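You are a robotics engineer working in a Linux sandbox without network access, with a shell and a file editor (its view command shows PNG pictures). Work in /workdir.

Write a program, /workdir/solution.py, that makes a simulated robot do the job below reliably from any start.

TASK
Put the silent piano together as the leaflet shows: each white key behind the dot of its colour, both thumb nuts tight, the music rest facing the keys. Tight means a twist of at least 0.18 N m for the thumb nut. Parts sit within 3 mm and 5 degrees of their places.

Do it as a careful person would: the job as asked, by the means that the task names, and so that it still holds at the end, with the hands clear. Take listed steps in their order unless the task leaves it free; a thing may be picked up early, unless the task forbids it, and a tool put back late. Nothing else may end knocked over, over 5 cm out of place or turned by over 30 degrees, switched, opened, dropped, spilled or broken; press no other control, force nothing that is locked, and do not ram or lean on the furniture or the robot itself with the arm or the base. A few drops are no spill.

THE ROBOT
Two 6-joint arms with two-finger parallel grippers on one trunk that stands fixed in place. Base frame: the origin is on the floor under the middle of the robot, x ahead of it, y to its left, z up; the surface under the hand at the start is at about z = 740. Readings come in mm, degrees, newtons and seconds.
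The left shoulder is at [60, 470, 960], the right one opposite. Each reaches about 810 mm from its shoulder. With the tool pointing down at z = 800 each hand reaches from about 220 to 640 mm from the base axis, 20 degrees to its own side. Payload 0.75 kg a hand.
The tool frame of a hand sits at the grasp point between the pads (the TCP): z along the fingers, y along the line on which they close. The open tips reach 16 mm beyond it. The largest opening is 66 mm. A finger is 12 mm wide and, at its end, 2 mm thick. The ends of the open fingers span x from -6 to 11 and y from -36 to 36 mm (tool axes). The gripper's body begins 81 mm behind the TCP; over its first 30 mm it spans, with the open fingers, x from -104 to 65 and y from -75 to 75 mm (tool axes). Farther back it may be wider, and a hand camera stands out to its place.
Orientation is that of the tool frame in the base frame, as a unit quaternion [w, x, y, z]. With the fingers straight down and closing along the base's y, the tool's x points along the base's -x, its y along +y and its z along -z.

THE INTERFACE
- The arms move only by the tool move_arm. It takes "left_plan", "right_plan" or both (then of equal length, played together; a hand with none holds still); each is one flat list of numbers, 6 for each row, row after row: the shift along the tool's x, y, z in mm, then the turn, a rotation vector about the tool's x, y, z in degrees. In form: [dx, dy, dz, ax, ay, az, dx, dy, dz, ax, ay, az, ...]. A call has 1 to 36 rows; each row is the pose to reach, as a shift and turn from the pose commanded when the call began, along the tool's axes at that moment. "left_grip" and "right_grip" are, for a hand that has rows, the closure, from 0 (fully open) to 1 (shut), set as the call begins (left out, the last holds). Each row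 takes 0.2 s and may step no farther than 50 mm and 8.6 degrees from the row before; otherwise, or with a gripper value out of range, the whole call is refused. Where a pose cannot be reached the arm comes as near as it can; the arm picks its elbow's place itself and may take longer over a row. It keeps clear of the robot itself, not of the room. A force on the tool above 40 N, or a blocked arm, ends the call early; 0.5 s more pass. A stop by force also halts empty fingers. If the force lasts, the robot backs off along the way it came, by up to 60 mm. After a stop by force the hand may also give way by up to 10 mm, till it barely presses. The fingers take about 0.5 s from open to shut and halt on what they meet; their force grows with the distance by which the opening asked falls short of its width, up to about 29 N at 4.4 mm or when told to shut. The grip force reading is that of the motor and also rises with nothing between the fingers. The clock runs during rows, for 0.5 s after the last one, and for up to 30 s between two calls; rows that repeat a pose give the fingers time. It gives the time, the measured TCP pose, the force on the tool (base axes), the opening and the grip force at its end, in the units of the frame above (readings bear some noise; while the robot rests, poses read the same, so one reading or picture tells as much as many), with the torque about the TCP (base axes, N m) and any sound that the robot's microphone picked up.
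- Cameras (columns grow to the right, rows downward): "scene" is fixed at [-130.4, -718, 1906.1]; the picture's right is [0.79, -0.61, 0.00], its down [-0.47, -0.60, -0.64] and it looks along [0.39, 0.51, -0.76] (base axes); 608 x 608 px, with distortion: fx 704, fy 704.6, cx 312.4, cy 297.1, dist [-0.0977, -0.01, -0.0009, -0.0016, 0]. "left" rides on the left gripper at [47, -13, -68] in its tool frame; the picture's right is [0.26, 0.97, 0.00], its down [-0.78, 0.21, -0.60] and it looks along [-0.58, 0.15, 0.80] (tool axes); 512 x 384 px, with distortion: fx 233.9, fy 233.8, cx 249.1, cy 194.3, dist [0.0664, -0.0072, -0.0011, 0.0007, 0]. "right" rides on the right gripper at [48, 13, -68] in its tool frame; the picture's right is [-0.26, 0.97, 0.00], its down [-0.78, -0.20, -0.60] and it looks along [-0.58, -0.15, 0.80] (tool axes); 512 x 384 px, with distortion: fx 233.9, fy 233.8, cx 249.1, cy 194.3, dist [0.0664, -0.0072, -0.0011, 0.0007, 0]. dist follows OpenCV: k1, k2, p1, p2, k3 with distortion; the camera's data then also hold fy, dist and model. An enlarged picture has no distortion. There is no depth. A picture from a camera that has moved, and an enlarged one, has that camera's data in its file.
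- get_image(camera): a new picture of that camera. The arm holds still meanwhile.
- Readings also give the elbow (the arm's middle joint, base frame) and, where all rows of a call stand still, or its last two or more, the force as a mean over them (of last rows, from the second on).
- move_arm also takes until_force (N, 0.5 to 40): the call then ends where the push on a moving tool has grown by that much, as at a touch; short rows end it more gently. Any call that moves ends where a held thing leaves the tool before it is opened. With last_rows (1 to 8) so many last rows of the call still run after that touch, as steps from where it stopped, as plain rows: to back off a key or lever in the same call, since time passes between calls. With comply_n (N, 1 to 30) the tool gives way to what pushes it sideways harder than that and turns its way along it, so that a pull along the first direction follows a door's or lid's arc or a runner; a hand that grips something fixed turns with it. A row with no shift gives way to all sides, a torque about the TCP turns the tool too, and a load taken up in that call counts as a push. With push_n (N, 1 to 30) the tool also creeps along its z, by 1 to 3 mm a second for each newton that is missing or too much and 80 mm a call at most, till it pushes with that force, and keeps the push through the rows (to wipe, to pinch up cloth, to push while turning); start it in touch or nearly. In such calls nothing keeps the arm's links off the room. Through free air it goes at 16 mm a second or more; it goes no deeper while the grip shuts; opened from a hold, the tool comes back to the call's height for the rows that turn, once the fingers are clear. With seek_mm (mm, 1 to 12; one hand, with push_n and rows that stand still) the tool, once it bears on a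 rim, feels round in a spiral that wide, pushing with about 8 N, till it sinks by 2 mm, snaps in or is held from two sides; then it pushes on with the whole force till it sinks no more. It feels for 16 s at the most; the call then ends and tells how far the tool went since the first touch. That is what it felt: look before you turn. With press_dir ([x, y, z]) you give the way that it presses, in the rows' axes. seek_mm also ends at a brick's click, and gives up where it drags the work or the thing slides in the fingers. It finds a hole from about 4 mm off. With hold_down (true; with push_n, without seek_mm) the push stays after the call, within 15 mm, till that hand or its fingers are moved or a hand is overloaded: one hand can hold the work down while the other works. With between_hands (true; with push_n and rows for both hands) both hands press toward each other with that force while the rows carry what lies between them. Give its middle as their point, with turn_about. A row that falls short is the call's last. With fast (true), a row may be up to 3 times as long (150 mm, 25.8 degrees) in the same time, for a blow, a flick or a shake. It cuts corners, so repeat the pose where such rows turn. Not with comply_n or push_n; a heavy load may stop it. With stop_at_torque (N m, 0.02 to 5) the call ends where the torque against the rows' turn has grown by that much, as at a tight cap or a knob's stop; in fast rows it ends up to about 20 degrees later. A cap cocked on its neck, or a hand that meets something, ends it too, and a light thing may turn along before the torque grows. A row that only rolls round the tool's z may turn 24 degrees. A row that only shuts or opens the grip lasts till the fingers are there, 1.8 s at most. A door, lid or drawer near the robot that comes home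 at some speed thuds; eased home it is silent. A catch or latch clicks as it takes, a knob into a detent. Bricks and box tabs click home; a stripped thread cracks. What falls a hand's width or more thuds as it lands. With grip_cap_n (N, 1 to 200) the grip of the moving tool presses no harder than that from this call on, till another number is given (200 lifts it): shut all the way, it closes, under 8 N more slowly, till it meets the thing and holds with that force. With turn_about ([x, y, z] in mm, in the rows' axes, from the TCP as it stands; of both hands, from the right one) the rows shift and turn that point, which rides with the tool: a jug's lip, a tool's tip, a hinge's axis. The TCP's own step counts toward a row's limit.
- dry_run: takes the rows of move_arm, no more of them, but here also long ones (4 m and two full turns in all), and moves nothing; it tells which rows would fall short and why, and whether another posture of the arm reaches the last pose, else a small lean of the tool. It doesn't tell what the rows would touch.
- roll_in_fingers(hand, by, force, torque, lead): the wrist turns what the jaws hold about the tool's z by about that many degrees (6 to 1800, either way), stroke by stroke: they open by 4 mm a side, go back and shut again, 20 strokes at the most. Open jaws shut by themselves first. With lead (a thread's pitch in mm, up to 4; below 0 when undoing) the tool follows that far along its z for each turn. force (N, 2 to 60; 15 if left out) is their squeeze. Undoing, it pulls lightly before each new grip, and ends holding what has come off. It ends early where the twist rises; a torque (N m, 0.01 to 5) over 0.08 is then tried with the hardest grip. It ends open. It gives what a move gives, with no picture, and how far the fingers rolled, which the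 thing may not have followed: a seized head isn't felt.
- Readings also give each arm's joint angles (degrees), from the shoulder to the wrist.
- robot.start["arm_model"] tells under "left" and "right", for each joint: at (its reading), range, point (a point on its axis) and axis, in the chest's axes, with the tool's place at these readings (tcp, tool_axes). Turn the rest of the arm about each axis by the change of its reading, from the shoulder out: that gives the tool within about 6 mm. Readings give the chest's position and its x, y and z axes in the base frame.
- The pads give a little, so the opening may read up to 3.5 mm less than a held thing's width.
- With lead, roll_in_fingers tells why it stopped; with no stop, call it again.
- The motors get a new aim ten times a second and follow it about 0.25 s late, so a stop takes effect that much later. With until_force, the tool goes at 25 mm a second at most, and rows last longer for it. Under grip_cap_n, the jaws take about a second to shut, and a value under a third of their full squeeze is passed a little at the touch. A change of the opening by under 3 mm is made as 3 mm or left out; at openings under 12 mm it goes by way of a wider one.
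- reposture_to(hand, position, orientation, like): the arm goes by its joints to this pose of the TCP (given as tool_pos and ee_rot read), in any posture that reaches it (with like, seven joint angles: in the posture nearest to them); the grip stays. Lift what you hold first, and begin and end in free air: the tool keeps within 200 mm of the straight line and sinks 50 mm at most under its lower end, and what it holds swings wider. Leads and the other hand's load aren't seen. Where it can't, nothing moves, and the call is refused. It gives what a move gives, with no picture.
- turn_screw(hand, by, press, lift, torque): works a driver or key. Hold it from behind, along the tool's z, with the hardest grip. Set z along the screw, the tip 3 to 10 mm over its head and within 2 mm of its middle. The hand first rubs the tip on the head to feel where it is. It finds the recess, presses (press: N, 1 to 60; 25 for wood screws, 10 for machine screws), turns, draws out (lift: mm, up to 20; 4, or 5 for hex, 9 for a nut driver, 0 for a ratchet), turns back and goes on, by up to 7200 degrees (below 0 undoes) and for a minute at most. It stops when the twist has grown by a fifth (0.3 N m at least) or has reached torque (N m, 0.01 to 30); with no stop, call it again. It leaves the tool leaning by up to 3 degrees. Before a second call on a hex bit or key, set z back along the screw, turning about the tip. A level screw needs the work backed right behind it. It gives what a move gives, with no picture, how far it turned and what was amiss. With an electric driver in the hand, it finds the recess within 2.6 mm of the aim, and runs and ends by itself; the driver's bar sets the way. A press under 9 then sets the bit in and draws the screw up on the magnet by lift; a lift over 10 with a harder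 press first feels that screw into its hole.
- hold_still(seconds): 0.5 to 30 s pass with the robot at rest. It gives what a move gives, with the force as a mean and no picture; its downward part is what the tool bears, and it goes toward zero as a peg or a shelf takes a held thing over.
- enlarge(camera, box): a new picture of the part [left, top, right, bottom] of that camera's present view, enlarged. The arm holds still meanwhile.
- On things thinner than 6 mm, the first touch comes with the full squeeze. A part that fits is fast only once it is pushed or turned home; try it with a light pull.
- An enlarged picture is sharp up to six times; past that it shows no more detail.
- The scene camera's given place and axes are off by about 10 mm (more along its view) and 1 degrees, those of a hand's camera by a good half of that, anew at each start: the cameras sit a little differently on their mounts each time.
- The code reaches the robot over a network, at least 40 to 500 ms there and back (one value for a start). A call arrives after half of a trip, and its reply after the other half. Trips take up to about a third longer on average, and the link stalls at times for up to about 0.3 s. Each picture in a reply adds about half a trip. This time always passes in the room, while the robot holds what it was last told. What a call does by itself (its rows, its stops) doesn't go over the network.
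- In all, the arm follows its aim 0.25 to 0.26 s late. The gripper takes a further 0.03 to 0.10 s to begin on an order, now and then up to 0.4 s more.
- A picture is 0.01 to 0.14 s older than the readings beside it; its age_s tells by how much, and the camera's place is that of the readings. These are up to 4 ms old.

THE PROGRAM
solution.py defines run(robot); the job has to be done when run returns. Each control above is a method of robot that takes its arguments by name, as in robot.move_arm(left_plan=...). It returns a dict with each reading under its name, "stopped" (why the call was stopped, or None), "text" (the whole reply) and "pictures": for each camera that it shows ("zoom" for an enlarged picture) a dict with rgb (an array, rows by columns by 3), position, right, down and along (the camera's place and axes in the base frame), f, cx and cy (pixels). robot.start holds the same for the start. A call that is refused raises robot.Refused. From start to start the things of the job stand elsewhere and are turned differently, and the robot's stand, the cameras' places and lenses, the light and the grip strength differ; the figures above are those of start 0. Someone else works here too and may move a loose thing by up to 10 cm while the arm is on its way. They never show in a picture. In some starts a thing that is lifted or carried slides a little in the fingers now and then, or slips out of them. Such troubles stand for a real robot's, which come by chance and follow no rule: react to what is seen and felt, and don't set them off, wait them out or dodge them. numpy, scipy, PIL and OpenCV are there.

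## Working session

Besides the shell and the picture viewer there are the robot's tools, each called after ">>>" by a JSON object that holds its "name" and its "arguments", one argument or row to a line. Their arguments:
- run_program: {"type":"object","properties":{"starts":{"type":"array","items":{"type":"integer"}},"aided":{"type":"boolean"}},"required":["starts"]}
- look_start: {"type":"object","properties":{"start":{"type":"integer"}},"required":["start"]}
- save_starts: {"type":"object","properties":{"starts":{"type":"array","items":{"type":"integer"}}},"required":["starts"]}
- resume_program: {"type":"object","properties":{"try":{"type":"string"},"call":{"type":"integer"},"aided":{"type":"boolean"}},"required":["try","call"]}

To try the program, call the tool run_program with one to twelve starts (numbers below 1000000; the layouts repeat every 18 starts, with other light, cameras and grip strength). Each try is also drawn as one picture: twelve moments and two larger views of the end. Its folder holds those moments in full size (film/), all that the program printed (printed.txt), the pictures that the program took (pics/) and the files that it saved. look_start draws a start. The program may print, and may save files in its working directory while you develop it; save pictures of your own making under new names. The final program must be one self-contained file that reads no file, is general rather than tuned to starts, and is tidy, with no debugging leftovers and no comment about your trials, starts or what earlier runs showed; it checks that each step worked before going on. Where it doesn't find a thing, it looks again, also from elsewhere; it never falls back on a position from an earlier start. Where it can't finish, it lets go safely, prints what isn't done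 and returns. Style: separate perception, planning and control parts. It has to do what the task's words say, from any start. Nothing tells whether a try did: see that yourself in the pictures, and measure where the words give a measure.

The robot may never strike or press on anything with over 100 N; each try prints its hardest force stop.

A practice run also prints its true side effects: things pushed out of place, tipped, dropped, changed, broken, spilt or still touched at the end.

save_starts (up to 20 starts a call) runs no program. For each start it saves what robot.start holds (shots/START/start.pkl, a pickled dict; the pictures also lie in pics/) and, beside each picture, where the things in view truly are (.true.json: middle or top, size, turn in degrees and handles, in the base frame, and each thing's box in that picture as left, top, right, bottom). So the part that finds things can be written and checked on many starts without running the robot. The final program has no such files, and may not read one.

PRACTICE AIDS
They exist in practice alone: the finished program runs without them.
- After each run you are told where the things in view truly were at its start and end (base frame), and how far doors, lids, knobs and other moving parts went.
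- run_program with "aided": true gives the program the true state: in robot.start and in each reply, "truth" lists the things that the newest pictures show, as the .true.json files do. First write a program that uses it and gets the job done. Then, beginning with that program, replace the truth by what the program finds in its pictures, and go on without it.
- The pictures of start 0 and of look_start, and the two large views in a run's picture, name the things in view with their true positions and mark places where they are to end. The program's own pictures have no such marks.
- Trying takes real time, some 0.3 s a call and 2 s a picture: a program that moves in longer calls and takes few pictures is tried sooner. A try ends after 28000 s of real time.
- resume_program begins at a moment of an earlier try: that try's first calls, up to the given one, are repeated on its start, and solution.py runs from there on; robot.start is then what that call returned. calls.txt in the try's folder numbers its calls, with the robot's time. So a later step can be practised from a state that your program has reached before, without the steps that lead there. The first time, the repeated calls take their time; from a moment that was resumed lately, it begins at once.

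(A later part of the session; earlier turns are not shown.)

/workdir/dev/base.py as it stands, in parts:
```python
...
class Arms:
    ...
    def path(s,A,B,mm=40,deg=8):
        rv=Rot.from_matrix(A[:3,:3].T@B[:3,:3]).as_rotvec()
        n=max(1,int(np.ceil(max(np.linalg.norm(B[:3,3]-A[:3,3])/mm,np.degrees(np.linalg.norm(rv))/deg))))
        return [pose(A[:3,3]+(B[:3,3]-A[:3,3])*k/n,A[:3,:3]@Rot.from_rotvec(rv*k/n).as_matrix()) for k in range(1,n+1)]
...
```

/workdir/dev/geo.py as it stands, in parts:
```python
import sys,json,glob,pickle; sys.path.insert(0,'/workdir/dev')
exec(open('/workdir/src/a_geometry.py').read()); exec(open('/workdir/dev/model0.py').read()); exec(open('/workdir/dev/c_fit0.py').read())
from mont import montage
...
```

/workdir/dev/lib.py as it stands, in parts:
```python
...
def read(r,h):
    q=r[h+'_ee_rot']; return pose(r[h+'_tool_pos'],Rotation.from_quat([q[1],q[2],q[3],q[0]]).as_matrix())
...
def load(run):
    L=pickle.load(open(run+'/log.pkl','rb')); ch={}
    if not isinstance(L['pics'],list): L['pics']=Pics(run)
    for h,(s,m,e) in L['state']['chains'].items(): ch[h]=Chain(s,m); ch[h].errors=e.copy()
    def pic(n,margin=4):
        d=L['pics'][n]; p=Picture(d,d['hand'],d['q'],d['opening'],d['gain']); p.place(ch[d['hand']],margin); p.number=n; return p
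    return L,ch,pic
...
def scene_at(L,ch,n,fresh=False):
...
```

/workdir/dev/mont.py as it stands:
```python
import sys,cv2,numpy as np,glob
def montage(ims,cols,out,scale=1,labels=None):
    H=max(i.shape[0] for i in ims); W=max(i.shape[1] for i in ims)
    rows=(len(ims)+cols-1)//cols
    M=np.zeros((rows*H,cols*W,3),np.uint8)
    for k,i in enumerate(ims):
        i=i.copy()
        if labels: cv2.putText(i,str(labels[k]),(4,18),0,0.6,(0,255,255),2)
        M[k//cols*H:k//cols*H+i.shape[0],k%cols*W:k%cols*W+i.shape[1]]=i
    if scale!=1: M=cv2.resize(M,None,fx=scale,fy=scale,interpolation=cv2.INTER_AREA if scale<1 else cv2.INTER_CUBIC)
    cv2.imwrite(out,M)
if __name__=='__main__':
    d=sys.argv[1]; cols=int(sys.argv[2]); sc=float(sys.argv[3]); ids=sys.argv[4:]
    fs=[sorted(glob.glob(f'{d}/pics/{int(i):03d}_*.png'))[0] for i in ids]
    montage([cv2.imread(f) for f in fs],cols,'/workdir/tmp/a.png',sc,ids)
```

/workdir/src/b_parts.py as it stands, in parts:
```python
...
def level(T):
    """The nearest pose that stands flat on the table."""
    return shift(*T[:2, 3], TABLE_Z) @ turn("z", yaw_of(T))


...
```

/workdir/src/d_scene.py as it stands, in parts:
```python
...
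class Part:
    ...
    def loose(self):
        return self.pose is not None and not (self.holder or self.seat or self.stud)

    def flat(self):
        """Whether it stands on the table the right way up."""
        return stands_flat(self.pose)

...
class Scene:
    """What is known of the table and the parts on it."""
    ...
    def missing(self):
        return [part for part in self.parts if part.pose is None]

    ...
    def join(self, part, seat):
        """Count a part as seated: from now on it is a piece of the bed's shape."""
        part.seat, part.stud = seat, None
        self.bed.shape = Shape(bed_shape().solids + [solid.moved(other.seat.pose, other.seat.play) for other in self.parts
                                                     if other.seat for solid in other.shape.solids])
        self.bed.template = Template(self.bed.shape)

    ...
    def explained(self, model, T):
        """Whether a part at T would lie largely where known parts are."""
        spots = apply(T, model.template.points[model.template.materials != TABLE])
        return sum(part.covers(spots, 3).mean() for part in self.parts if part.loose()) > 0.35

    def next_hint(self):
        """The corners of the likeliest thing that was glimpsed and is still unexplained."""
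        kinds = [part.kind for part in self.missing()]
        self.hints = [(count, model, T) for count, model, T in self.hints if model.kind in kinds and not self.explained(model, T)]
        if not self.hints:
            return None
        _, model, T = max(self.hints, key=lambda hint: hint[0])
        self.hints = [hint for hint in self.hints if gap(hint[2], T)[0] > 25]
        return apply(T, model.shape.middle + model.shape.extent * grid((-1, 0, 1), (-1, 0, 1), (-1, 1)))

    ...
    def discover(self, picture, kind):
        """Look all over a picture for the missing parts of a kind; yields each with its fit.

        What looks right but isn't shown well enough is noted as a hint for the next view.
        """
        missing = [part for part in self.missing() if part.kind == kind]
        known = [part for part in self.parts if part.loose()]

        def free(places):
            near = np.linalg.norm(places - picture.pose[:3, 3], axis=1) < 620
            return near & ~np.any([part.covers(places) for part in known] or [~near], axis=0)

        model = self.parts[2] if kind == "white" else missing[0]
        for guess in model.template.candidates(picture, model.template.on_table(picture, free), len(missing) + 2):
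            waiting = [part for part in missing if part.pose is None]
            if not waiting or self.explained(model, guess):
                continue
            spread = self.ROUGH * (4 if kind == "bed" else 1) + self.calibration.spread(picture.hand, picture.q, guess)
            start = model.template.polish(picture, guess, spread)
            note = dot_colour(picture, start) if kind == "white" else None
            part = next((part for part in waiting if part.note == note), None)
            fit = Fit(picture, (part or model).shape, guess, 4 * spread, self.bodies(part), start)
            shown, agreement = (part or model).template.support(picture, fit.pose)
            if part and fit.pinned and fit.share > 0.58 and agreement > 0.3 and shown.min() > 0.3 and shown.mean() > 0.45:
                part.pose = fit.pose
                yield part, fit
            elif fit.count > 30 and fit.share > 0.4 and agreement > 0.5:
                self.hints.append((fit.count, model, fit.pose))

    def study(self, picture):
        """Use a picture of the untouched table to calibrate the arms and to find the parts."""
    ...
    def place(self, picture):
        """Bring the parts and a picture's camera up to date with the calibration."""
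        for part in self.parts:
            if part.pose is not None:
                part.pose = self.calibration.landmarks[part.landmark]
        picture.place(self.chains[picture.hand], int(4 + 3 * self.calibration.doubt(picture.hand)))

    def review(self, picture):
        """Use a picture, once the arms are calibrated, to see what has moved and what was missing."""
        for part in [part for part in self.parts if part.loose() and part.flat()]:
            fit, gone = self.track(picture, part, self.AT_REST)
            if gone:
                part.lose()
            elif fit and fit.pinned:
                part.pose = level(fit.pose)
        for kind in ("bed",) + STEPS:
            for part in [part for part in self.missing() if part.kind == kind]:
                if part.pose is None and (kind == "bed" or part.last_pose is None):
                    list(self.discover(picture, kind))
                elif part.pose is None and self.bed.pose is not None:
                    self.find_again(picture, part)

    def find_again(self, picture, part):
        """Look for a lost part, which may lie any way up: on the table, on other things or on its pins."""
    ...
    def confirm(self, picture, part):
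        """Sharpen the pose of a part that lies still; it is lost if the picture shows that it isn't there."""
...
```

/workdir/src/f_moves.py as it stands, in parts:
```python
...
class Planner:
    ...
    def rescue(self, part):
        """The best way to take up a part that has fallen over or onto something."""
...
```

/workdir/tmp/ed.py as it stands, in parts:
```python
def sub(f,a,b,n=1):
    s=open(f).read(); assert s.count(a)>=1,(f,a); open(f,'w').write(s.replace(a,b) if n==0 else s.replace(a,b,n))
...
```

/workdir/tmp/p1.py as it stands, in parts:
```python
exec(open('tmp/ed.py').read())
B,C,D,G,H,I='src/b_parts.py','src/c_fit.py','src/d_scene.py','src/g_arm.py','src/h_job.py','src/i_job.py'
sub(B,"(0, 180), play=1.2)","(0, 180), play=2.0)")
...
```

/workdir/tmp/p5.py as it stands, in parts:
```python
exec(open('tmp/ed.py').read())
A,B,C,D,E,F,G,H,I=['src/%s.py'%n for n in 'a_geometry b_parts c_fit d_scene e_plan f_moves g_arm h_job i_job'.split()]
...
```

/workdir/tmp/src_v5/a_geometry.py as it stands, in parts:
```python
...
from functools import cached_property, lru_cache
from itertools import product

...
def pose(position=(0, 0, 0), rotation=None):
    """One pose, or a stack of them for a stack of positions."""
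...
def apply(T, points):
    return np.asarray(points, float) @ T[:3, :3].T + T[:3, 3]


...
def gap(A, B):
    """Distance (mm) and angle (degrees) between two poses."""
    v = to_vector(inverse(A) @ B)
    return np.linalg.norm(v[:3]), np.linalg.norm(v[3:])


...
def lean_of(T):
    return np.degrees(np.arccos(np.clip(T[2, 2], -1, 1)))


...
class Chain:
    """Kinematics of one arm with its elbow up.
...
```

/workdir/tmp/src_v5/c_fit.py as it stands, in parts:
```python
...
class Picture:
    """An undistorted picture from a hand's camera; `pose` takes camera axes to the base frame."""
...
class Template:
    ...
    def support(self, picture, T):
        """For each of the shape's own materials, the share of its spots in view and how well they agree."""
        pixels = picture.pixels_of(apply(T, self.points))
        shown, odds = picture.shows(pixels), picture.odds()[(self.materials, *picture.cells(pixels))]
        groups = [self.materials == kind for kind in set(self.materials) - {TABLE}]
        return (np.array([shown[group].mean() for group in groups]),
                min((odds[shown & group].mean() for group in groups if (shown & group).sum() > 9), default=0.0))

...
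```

View /workdir/tmp/v.png

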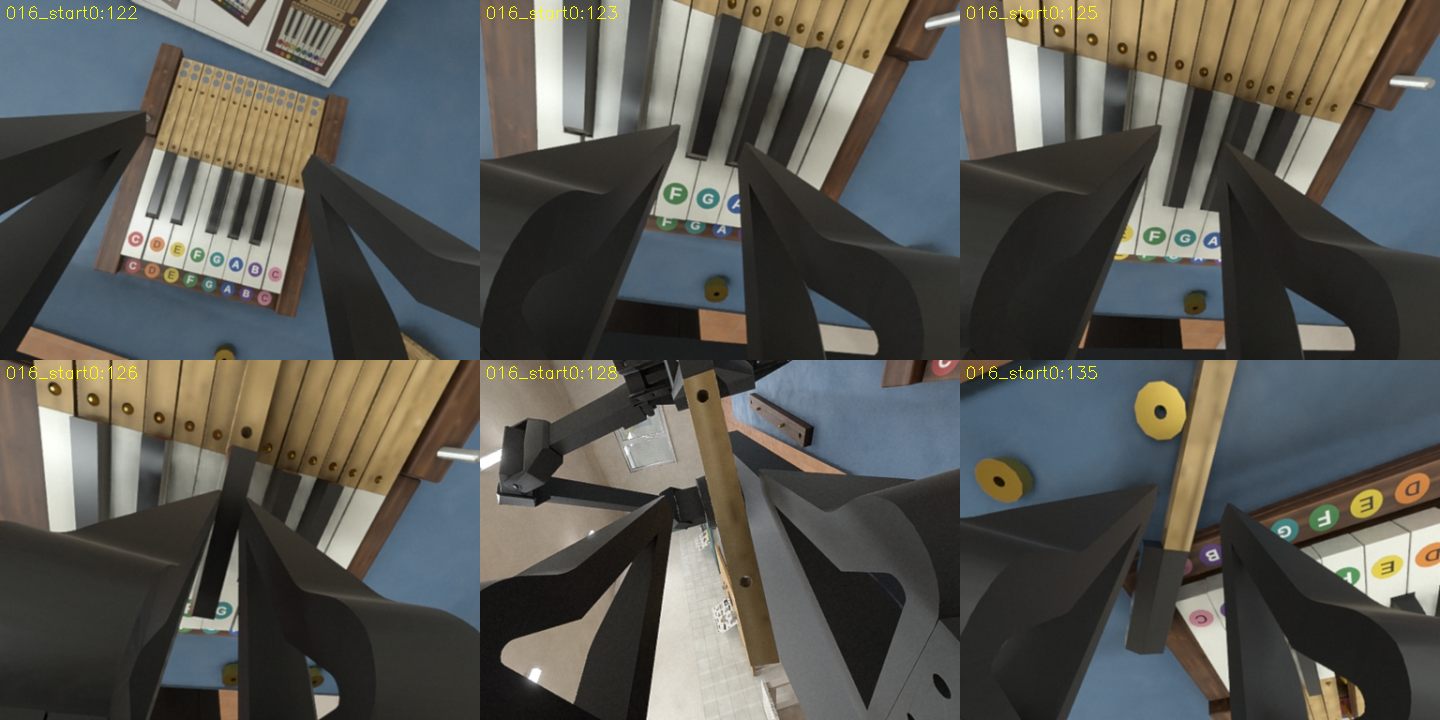

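```bash
cd /workdir; cp -r src tmp/src_v6; cat tmp/f4.py; cat tmp/mk.py; cat tmp/u10.py; ls cache | wc -l; grep -h "find_again" runs/01[3-6]*/notes.txt | awk '{print $4,$5}' | sort | uniq -c; grep -l "find_again thumb" runs/*/notes.txt
```

```text
exec(open('/workdir/dev/lib.py').read())
import re,resource
ims=[]
for a in sys.argv[1:]:
    s,n,*nm=a.split(':'); n=int(n); run='runs/'+(s if '_' in s else '015_start'+s); L,ch,pic=load(run); sc=scene_at(L,ch,n); p=pic(n); sc.hints=[]
    P=[q for q in sc.missing() if q.last_pose is not None and (not nm or q.kind==nm[0])][0]; t=time.time(); F=[]
    cf=Scene.close_fit
    def spy(s,*a): f=cf(s,*a); F.append(f); return f
    Scene.close_fit=spy; sc.find_again(p,P); Scene.close_fit=cf; found=P.pose; P.pose=None; news=p.news(sc.bodies())
    print(a,P.name,'%.1fs'%(time.time()-t),'FOUND %s %s'%(found[:3,3].round(),found[2,:3].round(1)) if found is not None else 'hint' if sc.hints else 'none')
    F.sort(key=lambda f:-f.merit())
    for f in F[:int(os.environ.get('K',1))]:
        lie=P.nearest_lie(f.pose[2,:3]); T=f.pose@inverse(lie.pose); inside=apply(T,lie.template.points[lie.template.materials!=TABLE]-5*UP)
        ov=max(shape.contains(apply(inverse(at),inside),0).mean() for shape,at in sc.bodies()); sh,ag=lie.template.support(news,T)
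        print('   ',f.count,'%.2f'%f.share,f.pinned,'ov %.2f'%ov,'news %.2f'%ag,'raw %.2f'%lie.template.support(p,T)[1],sh,f.pose[:3,3].round(),f.pose[2,:3].round(1))
    T=found if found is not None else F[0].pose if F else P.last_pose
    im=overlay(p,[(P.shape,T)]+[b for b in sc.bodies()][:0],2); c=np.clip(2*p.pixels_of(apply(T,P.shape.middle)),(256,192),(768,576)).astype(int); im=im[c[1]-192:c[1]+192,c[0]-256:c[0]+256].copy(); cv2.putText(im,a,(5,18),0,0.55,(0,255,255),1); ims.append(im)
while len(ims)%3: ims.append(ims[0]*0)
cv2.imwrite('tmp/v.png',np.vstack([np.hstack(ims[i:i+3]) for i in range(0,len(ims),3)])); print('mem',resource.getrusage(0).ru_maxrss//1024)
exec(open('/workdir/dev/lib.py').read())
for f in sys.argv[1:]:
    if not os.path.exists(f+'/log.pkl'): continue
    L=pickle.load(open(f+'/log.pkl','rb')); S=L.get('surveyed')
    if S is None: continue
    S=S[1] if isinstance(S,tuple) else S
    key='/workdir/cache/%s.pkl' % '_'.join('%.1f' % v for v in L['start']['pictures']['scene']['position']); pickle.dump(S,open(key,'wb')); print(f,key)
exec(open('/workdir/dev/lib.py').read())
def oracle(s,rng=None):
    ch={'left':Chain((60,470,960)),'right':Chain((60,-470,960))}; sc=Scene(ch); tr=json.load(open(f'shots/{s}/pics/000_scene.true.json'))['things']
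    TP=lambda t,P:shift(*t['centre'][:2],740)@turn('z',t['yaw'])@shift(*-P.shape.middle[:2],0); bl=[t for t in tr if t['name']=='black key']; k=0
    for P in sc.parts:
        if P.kind=='nut': continue
        ts=[bl.pop()] if P.kind=='black' and bl else [t for t in tr if t['name'][:3]==P.name[:3] and t['name'][-3:]==P.name[-3:] and P.kind!='black']
        if ts: P.pose=TP(ts[0],P)
        else: print('no truth',P.name); P.seat=sc.open_seats(P)[-1]; P.pose=np.eye(4)
    b=sc.bed.pose; edge=190 if min(t['centre'][0] for t in tr)<270 else 240 if min(t['centre'][0] for t in tr)<320 else 290
    for P,dy in zip([P for P in sc.parts if P.kind=='nut'],(-75,-178)):
        P.pose=shift(edge+42,b[1,3]+dy,740)
        while any(o is not P and o.pose is not None and o.covers(P.pose[:3,3],22) for o in sc.parts): P.pose=shift(0,-20,0)@P.pose
    t=sc.table=TableMap.__new__(TableMap); C=t.CELLS; t.inland=np.minimum(C[:,0]-edge,720-np.abs(C[:,1])).reshape(len(t.XS),-1)
    t.heights=(np.clip((C[:,0]-b[0,3]-165)*4,0,300)*(np.abs(C[:,1]-b[1,3])<215)).reshape(len(t.XS),-1).astype(np.float32)
    return sc
if __name__=='__main__':
  for s in map(int,sys.argv[1:]):
    sc=oracle(s); out=[]; t0=time.process_time(); n=0
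    try:
      for kind in STEPS:
        while (parts:=[p for p in sc.parts if p.kind==kind and p.seat is None]):
            n+=1
            if n>45: raise Trouble('loop')
            pk=Planner(sc).next_pick(parts); P=pk.part; g=pk.grasp; c=sc.chains[pk.hand]; q0=c.joints(P.pose@g.hold)
            P.holder,P.grasp,P.in_hand,P.last_pose=pk.hand,g,inverse(g.hold),P.pose; pl=Planner(sc); d=pl.delivery(P) if pk.spot is None else Delivery(pk.spot,None,0)
            q1=c.joints(raised(d.pose,(d.seat.depth if d.seat else 0)+12)@g.hold); r=route(c,pl.relief,q0,q1,g.width,P)
            tip=(g.hold@PAD)[:3,3]; out.append('%s%s:%s%d/%d%s %.1f e%d%s'%(P.name[:3] if P.kind!='nut' else 'nut','' if d.seat else '*',pk.hand[0],tip[1] if P.kind in('white','black') else tip[0],g.tilt,'f' if g.hold[1,0]<0 and P.kind in('white','black') else '',pk.cost,min(q0[2],q1[2]),' NOROUTE' if r is None else ''))
            P.holder=None; P.pose=d.pose; P.relays+=d.seat is None
            if d.seat: sc.join(P,d.seat)
    except Trouble as e: out.append('TROUBLE %s'%e)
    print(s,np.round(sc.bed.pose[:2,3]),'%.0fs'%(time.process_time()-t0),n,' | '.join(o for o in out if os.environ.get('ALL') or 'NOROUTE' in o or 'TROUBLE' in o or o.startswith(('nut','mus'))),flush=True)
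18
     86 black key
      1 blue key
      1 green key
      9 key rail
      4 music rest
      3 orange key
      2 pink key
      1 purple key
      2 red key
      1 teal key
     19 thumb nut
      1 yellow key
runs/015_start5/notes.txt
runs/015_start9/notes.txt
runs/016_start9/notes.txt
```

```bash
cd /workdir; K=6 python3 tmp/f4.py 016_start0:122 016_start16:100 016_start17:115; grep -h "find_again thumb" runs/*/notes.txt | cut -c1-130; grep -h "find_again" runs/016*/notes.txt | grep -v None | cut -c1-120
```

```text
016_start0:122 black key 6.1s FOUND [450.  58. 776.] [ 0.1 -0.1  1. ]
    51 0.91 True ov 0.00 news 0.87 raw 0.87 [1. 1.] [450.  58. 776.] [ 0.1 -0.1  1. ]
    50 0.91 True ov 0.00 news 0.86 raw 0.86 [1. 1.] [450.  58. 777.] [ 0.1 -0.1  1. ]
    48 0.91 True ov 0.01 news 0.57 raw 0.61 [1. 1.] [453.  67. 781.] [-1.  -0.1 -0. ]
    48 0.91 True ov 0.01 news 0.57 raw 0.61 [1. 1.] [453.  66. 781.] [-1.  -0.1  0. ]
    37 0.82 True ov 0.00 news 0.69 raw 0.69 [1. 1.] [452.  58. 801.] [-0.  -0.2 -1. ]
    24 0.89 True ov 0.00 news 0.82 raw 0.82 [1. 1.] [454.  60. 763.] [0. 0. 1.]
016_start16:100 black key 4.8s FOUND [ 496. -512.  759.] [ 0.1 -0.1  1. ]
    142 0.92 True ov 0.00 news 0.14 raw 0.60 [1. 1.] [ 496. -512.  759.] [ 0.1 -0.1  1. ]
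    143 0.90 True ov 0.00 news 0.15 raw 0.59 [1. 1.] [ 497. -513.  756.] [ 0.1 -0.1  1. ]
    98 0.83 True ov 0.00 news 0.62 raw 0.62 [0.96 0.  ] [ 480. -630.  765.] [-0.  -0.1 -1. ]
    93 0.78 True ov 0.00 news 0.68 raw 0.68 [0.94 0.  ] [ 481. -634.  746.] [-1.  0. -0.]
    103 0.64 True ov 0.56 news 0.07 raw 0.62 [1. 1.] [ 502. -518.  765.] [-0.  -0.1 -1. ]
    101 0.67 True ov 0.00 news 0.05 raw 0.57 [1. 1.] [ 516. -470.  788.] [-0.1 -0.2 -1. ]
016_start17:115 black key 4.8s FOUND [ 500. -455.  740.] [ 0. -0.  1.]
    192 0.98 True ov 0.00 news 0.99 raw 0.99 [1. 1.] [ 500. -455.  740.] [ 0. -0.  1.]
    192 0.98 True ov 0.00 news 0.99 raw 0.99 [1. 1.] [ 500. -455.  740.] [ 0. -0.  1.]
    189 0.95 True ov 0.00 news 0.96 raw 0.96 [1. 1.] [ 498. -455.  740.] [0. 0. 1.]
    196 0.98 True ov 0.00 news 0.99 raw 0.99 [1. 1.] [ 500. -455.  740.] [ 0. -0.  1.]
    142 0.71 True ov 0.00 news 0.62 raw 0.62 [1. 1.] [ 500. -453.  765.] [-0.  -0.1 -1. ]
    146 0.74 True ov 0.00 news 0.63 raw 0.63 [1. 1.] [ 500. -453.  764.] [-0.  -0.1 -1. ]
mem 211
[84 186]   find_again thumb nut pic 23 None 0/0.00 0/0.00 7/0.22 15/0.56
[86 192]   find_again thumb nut pic 24 None 0/0.00 14/0.58 15/0.58 17/0.63
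[88 199]   find_again thumb nut pic 25 None 0/0.00 7/0.30 13/0.50 10/0.40
[91 210]   find_again thumb nut pic 26 None 0/0.00 0/0.00 5/0.22 5/0.23
[94 221]   find_again thumb nut pic 27 None 5/0.45 0/0.00
[96 227]   find_again thumb nut pic 28 None 0/0.00 0/0.00 5/0.24 4/0.18
[98 233]   find_again thumb nut pic 29 None 0/0.00 19/0.63 13/0.50 15/0.56
[100 239]   find_again thumb nut pic 30 None 0/0.00 8/0.36 11/0.44 10/0.40
[103 248]   find_again thumb nut pic 31 None 0/0.00 0/0.00 5/0.22 5/0.23
[106 260]   find_again thumb nut pic 32 None 0/0.00
[108 268]   find_again thumb nut pic 33 None 0/0.00 0/0.00 1/0.04 4/0.12
[65 162]   find_again thumb nut pic 16 None 0/0.00 0/0.00 26/0.81 6/0.21
[67 171]   find_again thumb nut pic 17 None 0/0.00 0/0.00 25/1.00 27/1.00
[69 177]   find_again thumb nut pic 18 None 0/0.00 0/0.00 28/1.00 0/0.00
[71 184]   find_again thumb nut pic 19 None 4/0.25 0/0.00 0/0.00 0/0.00
[74 192]   find_again thumb nut pic 20 None 0/0.00 0/0.00 0/0.00 0/0.00
[77 204]   find_again thumb nut pic 21 None 0/0.00 0/0.00 25/0.78 28/1.00
[79 210]   find_again thumb nut pic 22 (array([ 432., -121.,  755.]), array([0.  , 0.01, 1.  ])) 0/0.00 0/0.00 31/1.00 30/1.00 31/
[657 1450]   find_again thumb nut pic 180 (array([ 384., -247.,  804.]), array([-0.  ,  0.05,  1.  ])) 88/0.22 147/0.42 0/0.00 0/0
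[89 234]   find_again yellow key pic 31 (array([431., 330., 740.]), array([ 0., -0.,  1.])) 140/1.00 140/1.00 208/0.40 1
[208 477]   find_again black key pic 73 (array([ 463., -422.,  740.]), array([ 0., -0.,  1.])) 157/0.86 120/0.24 78/0.45
[288 640]   find_again black key pic 97 (array([270., -26., 740.]), array([-0.,  0.,  1.])) 136/0.84 103/0.50 41/0.15 7/
[302 677]   find_again black key pic 100 (array([272., -21., 740.]), array([-0.,  0.,  1.])) 145/0.88 145/0.88 56/0.79 6
[381 869]   find_again black key pic 122 (array([450.,  58., 777.]), array([ 0.08, -0.07,  0.99])) 3/0.05 0/0.00 50/0.91
[444 1048]   find_again black key pic 134 (array([292., -24., 771.]), array([ 0.98, -0.21,  0.04])) 50/0.42 49/0.15 59/0
[296 550]   find_again black key pic 104 (array([ 427., -552.,  740.]), array([-0.,  0.,  1.])) 0/0.00 0/0.00 0/0.00 0/0
[229 423]   find_again pink key pic 69 (array([394., 105., 741.]), array([-0.05, -0.  ,  1.  ])) 116/0.99 116/0.99 104/0
[370 673]   find_again black key pic 117 (array([ 535., -568.,  740.]), array([0.01, 0.  , 1.  ])) 0/0.00 0/0.00 0/0.00 
[53 155]   find_again blue key pic 18 (array([ 543., -251.,  740.]), array([-0., -0.,  1.])) 24/0.08 24/0.08 95/0.15 88/
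[102 234]   find_again orange key pic 37 (array([533., 122., 747.]), array([-0.03, -0.04,  1.  ])) 155/0.99 118/0.15 233
[108 254]   find_again orange key pic 39 (array([530.,  18., 740.]), array([ 0., -0.,  1.])) 37/0.19 53/0.33 51/0.20 0/0
[253 577]   find_again red key pic 80 (array([380.,  51., 763.]), array([-0.  , -0.08,  1.  ])) 102/0.73 97/0.48 170/0.9
[322 736]   find_again black key pic 100 (array([ 515., -475.,  760.]), array([ 0.08, -0.09,  0.99])) 0/0.00 0/0.00 0/0.
[357 809]   find_again black key pic 108 (array([ 513., -474.,  762.]), array([ 0.08, -0.1 ,  0.99])) 41/0.15 57/0.41 30
[386 871]   find_again black key pic 114 (array([ 514., -478.,  760.]), array([ 0.08, -0.09,  0.99])) 67/0.38 95/0.47 61
[135 293]   find_again green key pic 45 (array([ 608., -226.,  740.]), array([0., 0., 1.])) 113/1.00 112/0.99 59/0.23 67
[345 672]   find_again black key pic 115 (array([ 500., -455.,  740.]), array([ 0., -0.,  1.])) 0/0.00 0/0.00 0/0.00 0/0
[345 672]   find_again black key pic 115 (array([ 489., -449.,  760.]), array([ 0.07, -0.08,  0.99])) 57/0.38 38/0.18 64
[432 842]   find_again black key pic 140 (array([ 531., -537.,  740.]), array([-0.,  0.,  1.])) 0/0.00 0/0.00 0/0.00 0/0
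[104 234]   find_again purple key pic 36 (array([437., 371., 740.]), array([0., 0., 1.])) 257/0.93 256/0.92 210/0.35 15/
[126 278]   find_again teal key pic 44 (array([425., 581., 740.]), array([0.08, 0.  , 1.  ])) 4/0.02 4/0.02 5/0.02 4/0.0
[140 306]   find_again orange key pic 48 (array([479.,  69., 740.]), array([-0., -0.,  1.])) 158/0.88 161/0.86 143/0.42 
[345 690]   find_again black key pic 115 (array([ 467., -146.,  782.]), array([-1.  , -0.01,  0.06])) 0/0.00 0/0.00 40/0
[320 754]   find_again black key pic 103 (array([ 505., -562.,  740.]), array([-0., -0.,  1.])) 72/1.00 51/0.15 149/0.72
[415 980]   find_again key rail pic 130 (array([364., 164., 740.]), array([ 0., -0.,  1.])) 125/0.99 125/1.00 2/0.02 6/0
[657 1450]   find_again thumb nut pic 180 (array([ 384., -247.,  804.]), array([-0.  ,  0.05,  1.  ])) 88/0.22 147/0.42 
[661 1465]   find_again music rest pic 182 (array([ 305., -617.,  740.]), array([-0., -0.,  1.])) 98/0.66 97/0.65 2/0.03
```

```bash
cd /workdir; K=2 python3 tmp/f4.py 015_start9:17 015_start9:18 015_start9:21 015_start5:23 015_start5:24 015_start5:29; grep -B8 -m1 "find_again thumb" runs/015_start5/notes.txt | cut -c1-200
```

```text
015_start9:17 thumb nut 1.6s FOUND [ 432. -119.  754.] [ 0.  -0.1  1. ]
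    27 1.00 True ov 0.00 news 0.81 raw 0.81 [1.] [ 432. -119.  754.] [ 0.  -0.1  1. ]
    27 1.00 True ov 0.00 news 0.81 raw 0.81 [1.] [ 432. -119.  754.] [ 0.  -0.1  1. ]
015_start9:18 thumb nut 1.3s FOUND [ 433. -120.  755.] [ 0. -0.  1.]
    28 1.00 True ov 0.00 news 0.93 raw 0.93 [1.] [ 433. -120.  755.] [ 0. -0.  1.]
    27 1.00 True ov 0.00 news 0.93 raw 0.93 [1.] [ 433. -120.  755.] [ 0. -0.  1.]
015_start9:21 thumb nut 1.5s FOUND [ 433. -120.  754.] [-0. -0.  1.]
    26 1.00 True ov 0.00 news 0.67 raw 0.67 [1.] [ 433. -120.  754.] [-0. -0.  1.]
    26 1.00 True ov 0.00 news 0.66 raw 0.66 [1.] [ 433. -120.  755.] [-0.  -0.1  1. ]
015_start5:23 thumb nut 1.4s none
    3 0.13 False ov 0.00 news 0.22 raw 0.22 [1.] [456. 118. 754.] [0. 0. 1.]
    1 0.04 False ov 0.00 news 0.29 raw 0.29 [1.] [457. 118. 754.] [0. 0. 1.]
015_start5:24 thumb nut 1.3s none
    17 0.63 True ov 0.00 news -0.03 raw -0.03 [1.] [317.  37. 754.] [-0.  0.  1.]
    14 0.58 True ov 0.01 news 0.01 raw 0.01 [1.] [319.  41. 740.] [0. 0. 1.]
015_start5:29 thumb nut 1.3s none
    19 0.63 True ov 0.06 news 0.05 raw 0.05 [1.] [319.  41. 740.] [-0. -0.  1.]
    15 0.56 True ov 0.00 news 0.07 raw 0.07 [1.] [317.  38. 754.] [-0.  0.  1.]
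mem 181
[73 165] RESULT ok [(32, 1), (0, 0)]
[73 165] FETCH thumb nut right 4,0,4/0 yaw0 cost 0.0 at [ 349.09 -281.13] 
[75 170]   confirm thumb nut pic 21 [ 0.24 -1.27 -0.04  0.   -0.   -0.  ] 52/1.00
[76 173]   ease [-0.38 -0.37  0.42 -0.09 -0.07 -0.05] dq [ 0.05 -0.13  0.13 -0.2  -0.01  0.26] [-1  1  1 -1 -1  1]
[77 174]   grip 0.0 -> 25.1
[79 175]   hold pic 22 [ 0.03 -0.25 -0.18  0.04  0.12  0.02] 36/1.00
[80 179] DROP thumb nut bed [353.96  38.24 791.4 ]
[81 180]   grip 50.0 -> 49.9
[84 186]   find_again thumb nut pic 23 None 0/0.00 0/0.00 7/0.22 15/0.56
```

View /workdir/tmp/v.png

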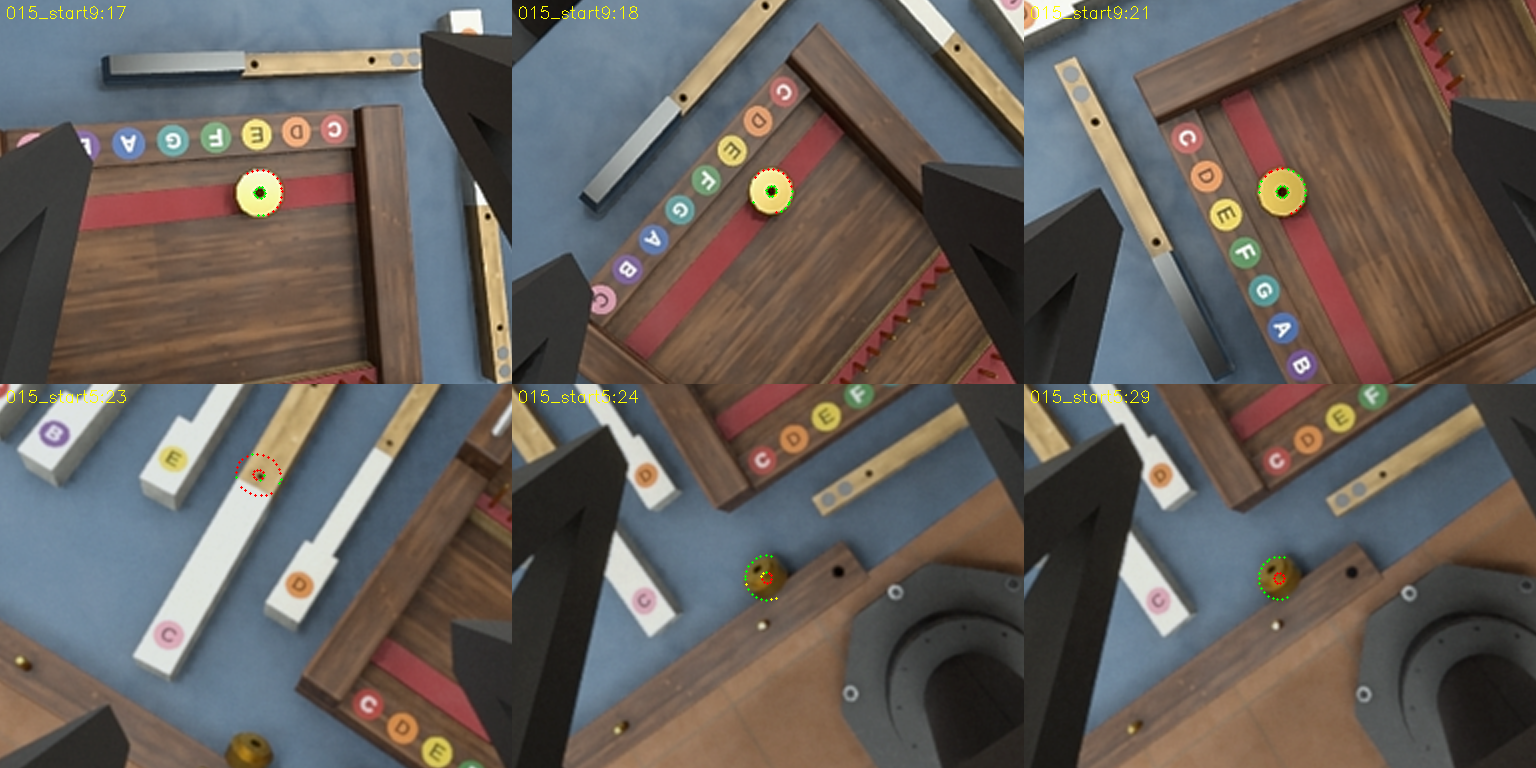

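```bash
cd /workdir; python3 - <<'E'
exec(open('tmp/ed.py').read())
f='src/d_scene.py'
sub(f,'''            shown, agreement = (part or model).template.support(picture, fit.pose)
            if part and''','''            shown, agreement = (part or model).template.support(picture, fit.pose)
            if self.explained(model, fit.pose):
                continue
            if part and''')
sub(f,'''    def next_hint(self):''','''    def forget_twins(self):
        """Two parts that turn out to lie at one place were one part, seen twice: look for both anew."""
        pairs = combinations([part for part in self.parts if part.loose() and part.flat()], 2)
        for twins in [(a, b) for a, b in pairs if a.kind == b.kind and gap(a.pose, b.pose)[0] < 9]:
            for part in twins:
                part.pose = part.last_pose = None

    def next_hint(self):''')
sub(f,'''                part.pose = self.calibration.landmarks[part.landmark]
''','''                part.pose = self.calibration.landmarks[part.landmark]
        self.forget_twins()
''')
sub(f,'''                part.pose = level(fit.pose)
        for kind in''','''                part.pose = level(fit.pose)
        self.forget_twins()
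        for kind in''')
sub('src/a_geometry.py','import product','import combinations, product')
E
cat > tmp/s2.py <<'E'
exec(open('/workdir/dev/lib.py').read())
import re
for run in sys.argv[1:]:
    L,ch,pic=load(run); ch={h:Chain(c.shoulder,c.mount) for h,c in ch.items()}; sc=Scene(ch); out=[]
    txt=open(run+'/notes.txt').read().split('SURVEYED')[0]
    ft=Scene.forget_twins
    def spy(s):
        a=len(s.missing()); ft(s)
        if len(s.missing())!=a: out.append('TWIN')
    Scene.forget_twins=spy
    for n in map(int,re.findall(r'look \w+ pic (\d+)',txt)):
        d=L['pics'][n]; p=Picture(d,d['hand'],d['q'],d['opening'],d['gain']); p.place(ch[d['hand']],4); sc.study(p); out.append('%d:%d'%(n,len(sc.missing())))
    Scene.forget_twins=ft
    print(run,' '.join(out),[p.name for p in sc.missing()],[p.pose[:2,3].round().tolist() for p in sc.parts if p.kind=='black' and p.pose is not None],flush=True)
E
nproc; for s in 0 10 13 16 17; do python3 tmp/s2.py runs/016_start$s & done; wait
```

```text
2
runs/016_start13 2:15 3:14 4:12 5:10 6:10 7:10 8:9 9:7 10:7 11:5 12:2 13:2 14:1 15:1 16:0 17:0 [] [[483.0, -366.0], [505.0, -448.0], [561.0, -401.0], [499.0, -503.0], [535.0, -569.0]]
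runs/016_start10 2:14 3:11 4:10 5:10 6:10 7:7 8:6 9:6 10:6 11:5 12:4 13:4 14:3 15:1 16:0 17:0 [] [[464.0, -369.0], [460.0, -411.0], [430.0, -506.0], [461.0, -451.0], [426.0, -552.0]]
runs/016_start17 2:12 3:10 4:10 5:8 6:7 7:7 8:4 9:3 10:3 11:3 12:3 13:3 14:2 15:1 16:1 17:0 [] [[500.0, -320.0], [566.0, -371.0], [539.0, -413.0], [499.0, -455.0], [530.0, -536.0]]
runs/016_start0 2:13 3:12 4:12 5:9 6:5 7:5 8:5 9:5 10:5 11:2 12:2 13:2 14:2 15:1 16:1 ['music rest'] [[440.0, -220.0], [450.0, -310.0], [527.0, -265.0], [433.0, -344.0], [464.0, -424.0]]
runs/016_start16 2:18 3:16 4:11 5:11 6:8 7:8 8:7 9:7 10:7 11:7 12:7 13:7 14:7 15:5 16:3 17:3 18:3 19:3 20:2 21:0 [] [[528.0, -427.0], [524.0, -480.0], [504.0, -520.0], [657.0, -562.0], [481.0, -640.0]]
```

```bash
cd /workdir; sed -n 1,22p runs/016_start0/notes.txt | cut -c1-150 | tail -8; for s in 3 6 8 9 12 14 15; do python3 tmp/s2.py runs/016_start$s | cut -c1-130 & done; wait
```

```text
[40 130] look left pic 14 doubt 0.48 missing ['key r']
[42 136] look left pic 15 doubt 0.45 missing []
[45 146] look right pic 16 doubt 0.43 missing []
[45 146] SURVEYED [('key', [435.0, 54.0]), ('red', [445.0, 433.0]), ('ora', [430.0, 220.0]), ('yel', [430.0, 326.0]), ('gre', [475.0, -158.0]), ('tea'
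[45 146] FETCH teal key left 0,38,10/22 yaw90 cost 0.1 at [498.58 550.68] 
[48 159]   confirm teal key pic 17 [ 0.25 -0.74 -0.34 -0.04  0.   -0.11] 334/0.99
[49 163]   ease [-0.88  1.08 -0.35  0.01 -0.22  0.06] dq [ 0.19 -0.08  0.34 -0.58 -0.32  0.75] [-1  1  1 -1 -1  1]
[50 164]   grip 0.0 -> 11.4
runs/016_start3 2:12 3:11 4:11 5:8 6:8 7:8 8:8 9:6 10:6 11:4 12:3 13:1 14:1 15:1 16:0 [] [[429.0, -378.0], [363.0, -330.0], [406.0
runs/016_start15 2:12 3:11 4:9 5:9 6:8 7:8 8:6 9:6 10:2 11:2 12:2 13:0 14:0 15:0 16:0 [] [[473.0, -373.0], [480.0, -421.0], [490.0
runs/016_start14 2:12 3:11 4:11 5:10 6:10 7:9 8:8 9:8 10:6 11:6 12:4 13:2 14:1 15:1 16:0 [] [[507.0, -369.0], [490.0, -421.0], [50
runs/016_start6 2:12 3:12 4:9 5:8 6:8 7:8 8:8 9:8 10:8 11:7 12:6 13:5 14:5 15:4 16:3 17:2 18:2 19:1 20:1 21:0 [] [[437.0, -221.0],
runs/016_start12 2:12 3:11 4:10 5:10 6:10 7:9 8:9 9:7 10:7 11:7 12:3 13:2 14:2 15:2 16:2 17:0 18:0 [] [[514.0, -325.0], [564.0, -4
runs/016_start8 2:13 3:12 4:11 5:9 6:9 7:9 8:9 9:8 10:8 11:8 12:6 13:3 14:3 15:3 16:2 17:1 18:0 [] [[481.0, -371.0], [489.0, -416.
runs/016_start9 2:14 3:11 4:11 5:11 6:11 7:10 8:10 9:10 10:6 11:5 12:5 13:5 14:5 15:4 16:4 17:2 18:2 19:1 20:1 21:0 [] [[538.0, -4
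```

```bash
cd /workdir; cat > tmp/r1.py <<'E'
# regression: find_again / confirm against truth
exec(open('/workdir/dev/lib.py').read())
import re
mode=sys.argv[1]
def judge(P,T,truth):
    if T is None: return 'none'
    if not truth or P.kind=='nut': return 'nut %s'%T[:3,3].round()
    c=apply(T,P.shape.middle); ts=[t for t in truth if t['name'][:3]==P.name[:3] and t['name'][-3:]==P.name[-3:]]
    if not ts: return 'no truth'
    t=min(ts,key=lambda t:np.linalg.norm(c-t['centre'])); dz=c[2]-t['centre'][2]; dl=lean_of(T)-t.get('tilt',0)
    return ('ok  ' if abs(dz)<5 and abs(dl)<15 else 'BAD ')+'dz %.0f lean %.0f/%.0f'%(dz,lean_of(T),t.get('tilt',0))
for run in sys.argv[2:]:
    if not os.path.exists(run+'/log.pkl'): continue
    txt=open(run+'/notes.txt').read(); L,ch,pic=load(run)
    if mode=='f':
        for name,n in sorted(set(re.findall(r'find_again (\w+ \w+) pic (\d+)',txt)),key=lambda x:int(x[1]))[:7]:
            n=int(n); sc=scene_at(L,ch,n); sc.hints=[]; Ps=[q for q in sc.missing() if q.name==name and q.last_pose is not None]
            if not Ps: continue
            P=Ps[0]; sc.find_again(pic(n),P); print(run[5:],n,name,judge(P,P.pose,L['pics'][n].get('truth')),'hint' if sc.hints else '',flush=True)
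    else:
        for name,xy,n in re.findall(r'FETCH (\w+ \w+) [^\n]*rescue[^\n]* at \[([^\]]*)\][^\n]*\n(?:[^\n]*move_arm[^\n]*\n)*[^\n]*confirm \w+ \w+ pic (\d+)',txt)[:6]:
            n=int(n); sc=scene_at(L,ch,n); xy=np.array(xy.split(),float); P=min([q for q in sc.parts if q.name==name and q.pose is not None],key=lambda q:np.linalg.norm(q.pose[:2,3]-xy)); tr=L['pics'][n].get('truth'); b=judge(P,P.pose,tr)
            try: sc.confirm(pic(n),P)
            except Trouble: pass
            print(run[5:],n,name,b,'->',judge(P,P.pose,tr),flush=True)
E
(python3 tmp/r1.py c runs/015_start* > tmp/c15.txt; python3 tmp/r1.py f runs/015_start* > tmp/f15.txt) & (python3 tmp/r1.py c runs/016_start* > tmp/c16.txt; python3 tmp/r1.py f runs/016_start* > tmp/f16.txt); wait; cat tmp/c15.txt tmp/c16.txt; grep -v " ok " tmp/f15.txt tmp/f16.txt | cut -d: -f2; grep -c " ok " tmp/f15.txt tmp/f16.txt
```

```text
015_start1 9 black key ok  dz 1 lean 5/4 -> ok  dz -0 lean 5/4
015_start11 11 black key BAD dz 4 lean 19/0 -> BAD dz -6 lean 175/0
015_start11 12 black key BAD dz -6 lean 175/0 -> ok  dz -2 lean 2/0
015_start11 13 black key ok  dz -2 lean 2/0 -> BAD dz -5 lean 2/0
015_start2 20 pink key ok  dz -0 lean 89/90 -> ok  dz 3 lean 89/90
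015_start4 8 black key BAD dz 7 lean 176/90 -> ok  dz 0 lean 90/90
015_start5 8 black key BAD dz 7 lean 92/90 -> ok  dz 0 lean 90/90
015_start5 9 black key ok  dz 0 lean 90/90 -> ok  dz 0 lean 90/90
015_start5 18 key rail ok  dz 0 lean 1/0 -> ok  dz 0 lean 1/0
015_start7 19 black key ok  dz 0 lean 90/90 -> ok  dz -0 lean 90/90
015_start7 25 key rail ok  dz -1 lean 7/7 -> ok  dz -0 lean 6/7
015_start9 8 black key ok  dz 2 lean 88/91 -> ok  dz 2 lean 88/91
016_start0 123 black key BAD dz 12 lean 6/0 -> BAD dz 7 lean 170/0
016_start0 124 black key BAD dz 7 lean 170/0 -> BAD dz 6 lean 170/0
016_start0 125 black key BAD dz 6 lean 170/0 -> BAD dz 3 lean 170/0
016_start0 135 black key ok  dz 0 lean 88/75 -> ok  dz 1 lean 76/75
016_start0 136 black key ok  dz 1 lean 76/75 -> ok  dz 0 lean 76/75
016_start10 115 key rail BAD dz 6 lean 2/0 -> ok  dz 0 lean 0/0
016_start16 81 red key ok  dz -1 lean 5/5 -> ok  dz -1 lean 5/5
016_start16 101 black key BAD dz 18 lean 7/0 -> BAD dz 17 lean 7/0
016_start16 102 black key BAD dz 17 lean 7/0 -> BAD dz 12 lean 169/0
016_start16 103 black key BAD dz 12 lean 169/0 -> BAD dz 16 lean 7/0
016_start16 104 black key BAD dz 16 lean 7/0 -> BAD dz 10 lean 165/0
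016_start16 105 black key BAD dz 10 lean 165/0 -> BAD dz 11 lean 165/0
016_start17 38 green key BAD dz 6 lean 1/8 -> BAD dz 6 lean 1/8
016_start17 39 green key BAD dz 6 lean 1/8 -> ok  dz -1 lean 7/8
016_start17 40 green key ok  dz -1 lean 7/8 -> ok  dz -1 lean 7/8
016_start17 116 black key BAD dz 18 lean 6/0 -> BAD dz 18 lean 6/0
016_start17 117 black key BAD dz 18 lean 6/0 -> BAD dz 19 lean 7/0
016_start17 118 black key BAD dz 19 lean 7/0 -> BAD dz 14 lean 168/0
016_start6 45 teal key ok  dz 1 lean 5/0 -> ok  dz 0 lean 0/0
016_start8 112 black key BAD dz 8 lean 0/0 -> ok  dz 5 lean 1/0
016_start8 116 black key BAD dz 6 lean 87/0 -> ok  dz 3 lean 2/0
015_start0 8 black key none 
015_start1 4 black key BAD dz 17 lean 16/0 
015_start1 16 music rest none hint
015_start11 7 black key none hint
015_start11 8 black key none hint
015_start11 10 black key BAD dz 4 lean 19/0 
015_start2 4 black key none hint
015_start2 9 black key BAD dz -6 lean 89/95 
015_start2 10 black key none hint
015_start2 12 black key none 
015_start3 6 black key none hint
015_start3 8 black key none 
015_start4 4 black key BAD dz 22 lean 6/0 
015_start5 23 thumb nut none 
015_start5 24 thumb nut none 
015_start7 5 black key none hint
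015_start7 11 black key none 
015_start7 11 key rail none 
015_start9 16 thumb nut nut [ 428. -121.  759.] 
015_start9 17 thumb nut nut [ 432. -119.  754.] 
015_start9 18 thumb nut nut [ 433. -120.  755.] 
015_start9 19 thumb nut none 
015_start9 20 thumb nut none 
016_start0 72 black key none hint
016_start0 122 black key BAD dz 11 lean 8/0 
016_start0 132 black key none hint
016_start16 37 orange key BAD dz 12 lean 3/0 
016_start16 100 black key BAD dz 17 lean 8/0 
016_start16 108 black key BAD dz 21 lean 7/0 
016_start16 114 black key none hint
016_start8 114 black key none 
016_start8 115 black key none 
tmp/f15.txt:30
tmp/f16.txt:18Traceback (most recent call last):
  File "/workdir/tmp/r1.py", line 19, in <module>
    P=Ps[0]; sc.find_again(pic(n),P); print(run[5:],n,name,judge(P,P.pose,L['pics'][n].get('truth')),'hint' if sc.hints else '',flush=True)
             ~~~~~~~~~~~~~^^^^^^^^^^
  File "/workdir/src/d_scene.py", line 344, in find_again
    fits = [fit for fit in fits if self.plausible(picture, news, part, fit)]
                                   ~~~~~~~~~~~~~~^^^^^^^^^^^^^^^^^^^^^^^^^^
  File "/workdir/src/d_scene.py", line 375, in plausible
    overlap = max(shape.contains(apply(inverse(at), inside), 0).mean() for shape, at in self.bodies())
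ValueError: max() iterable argument is empty
```

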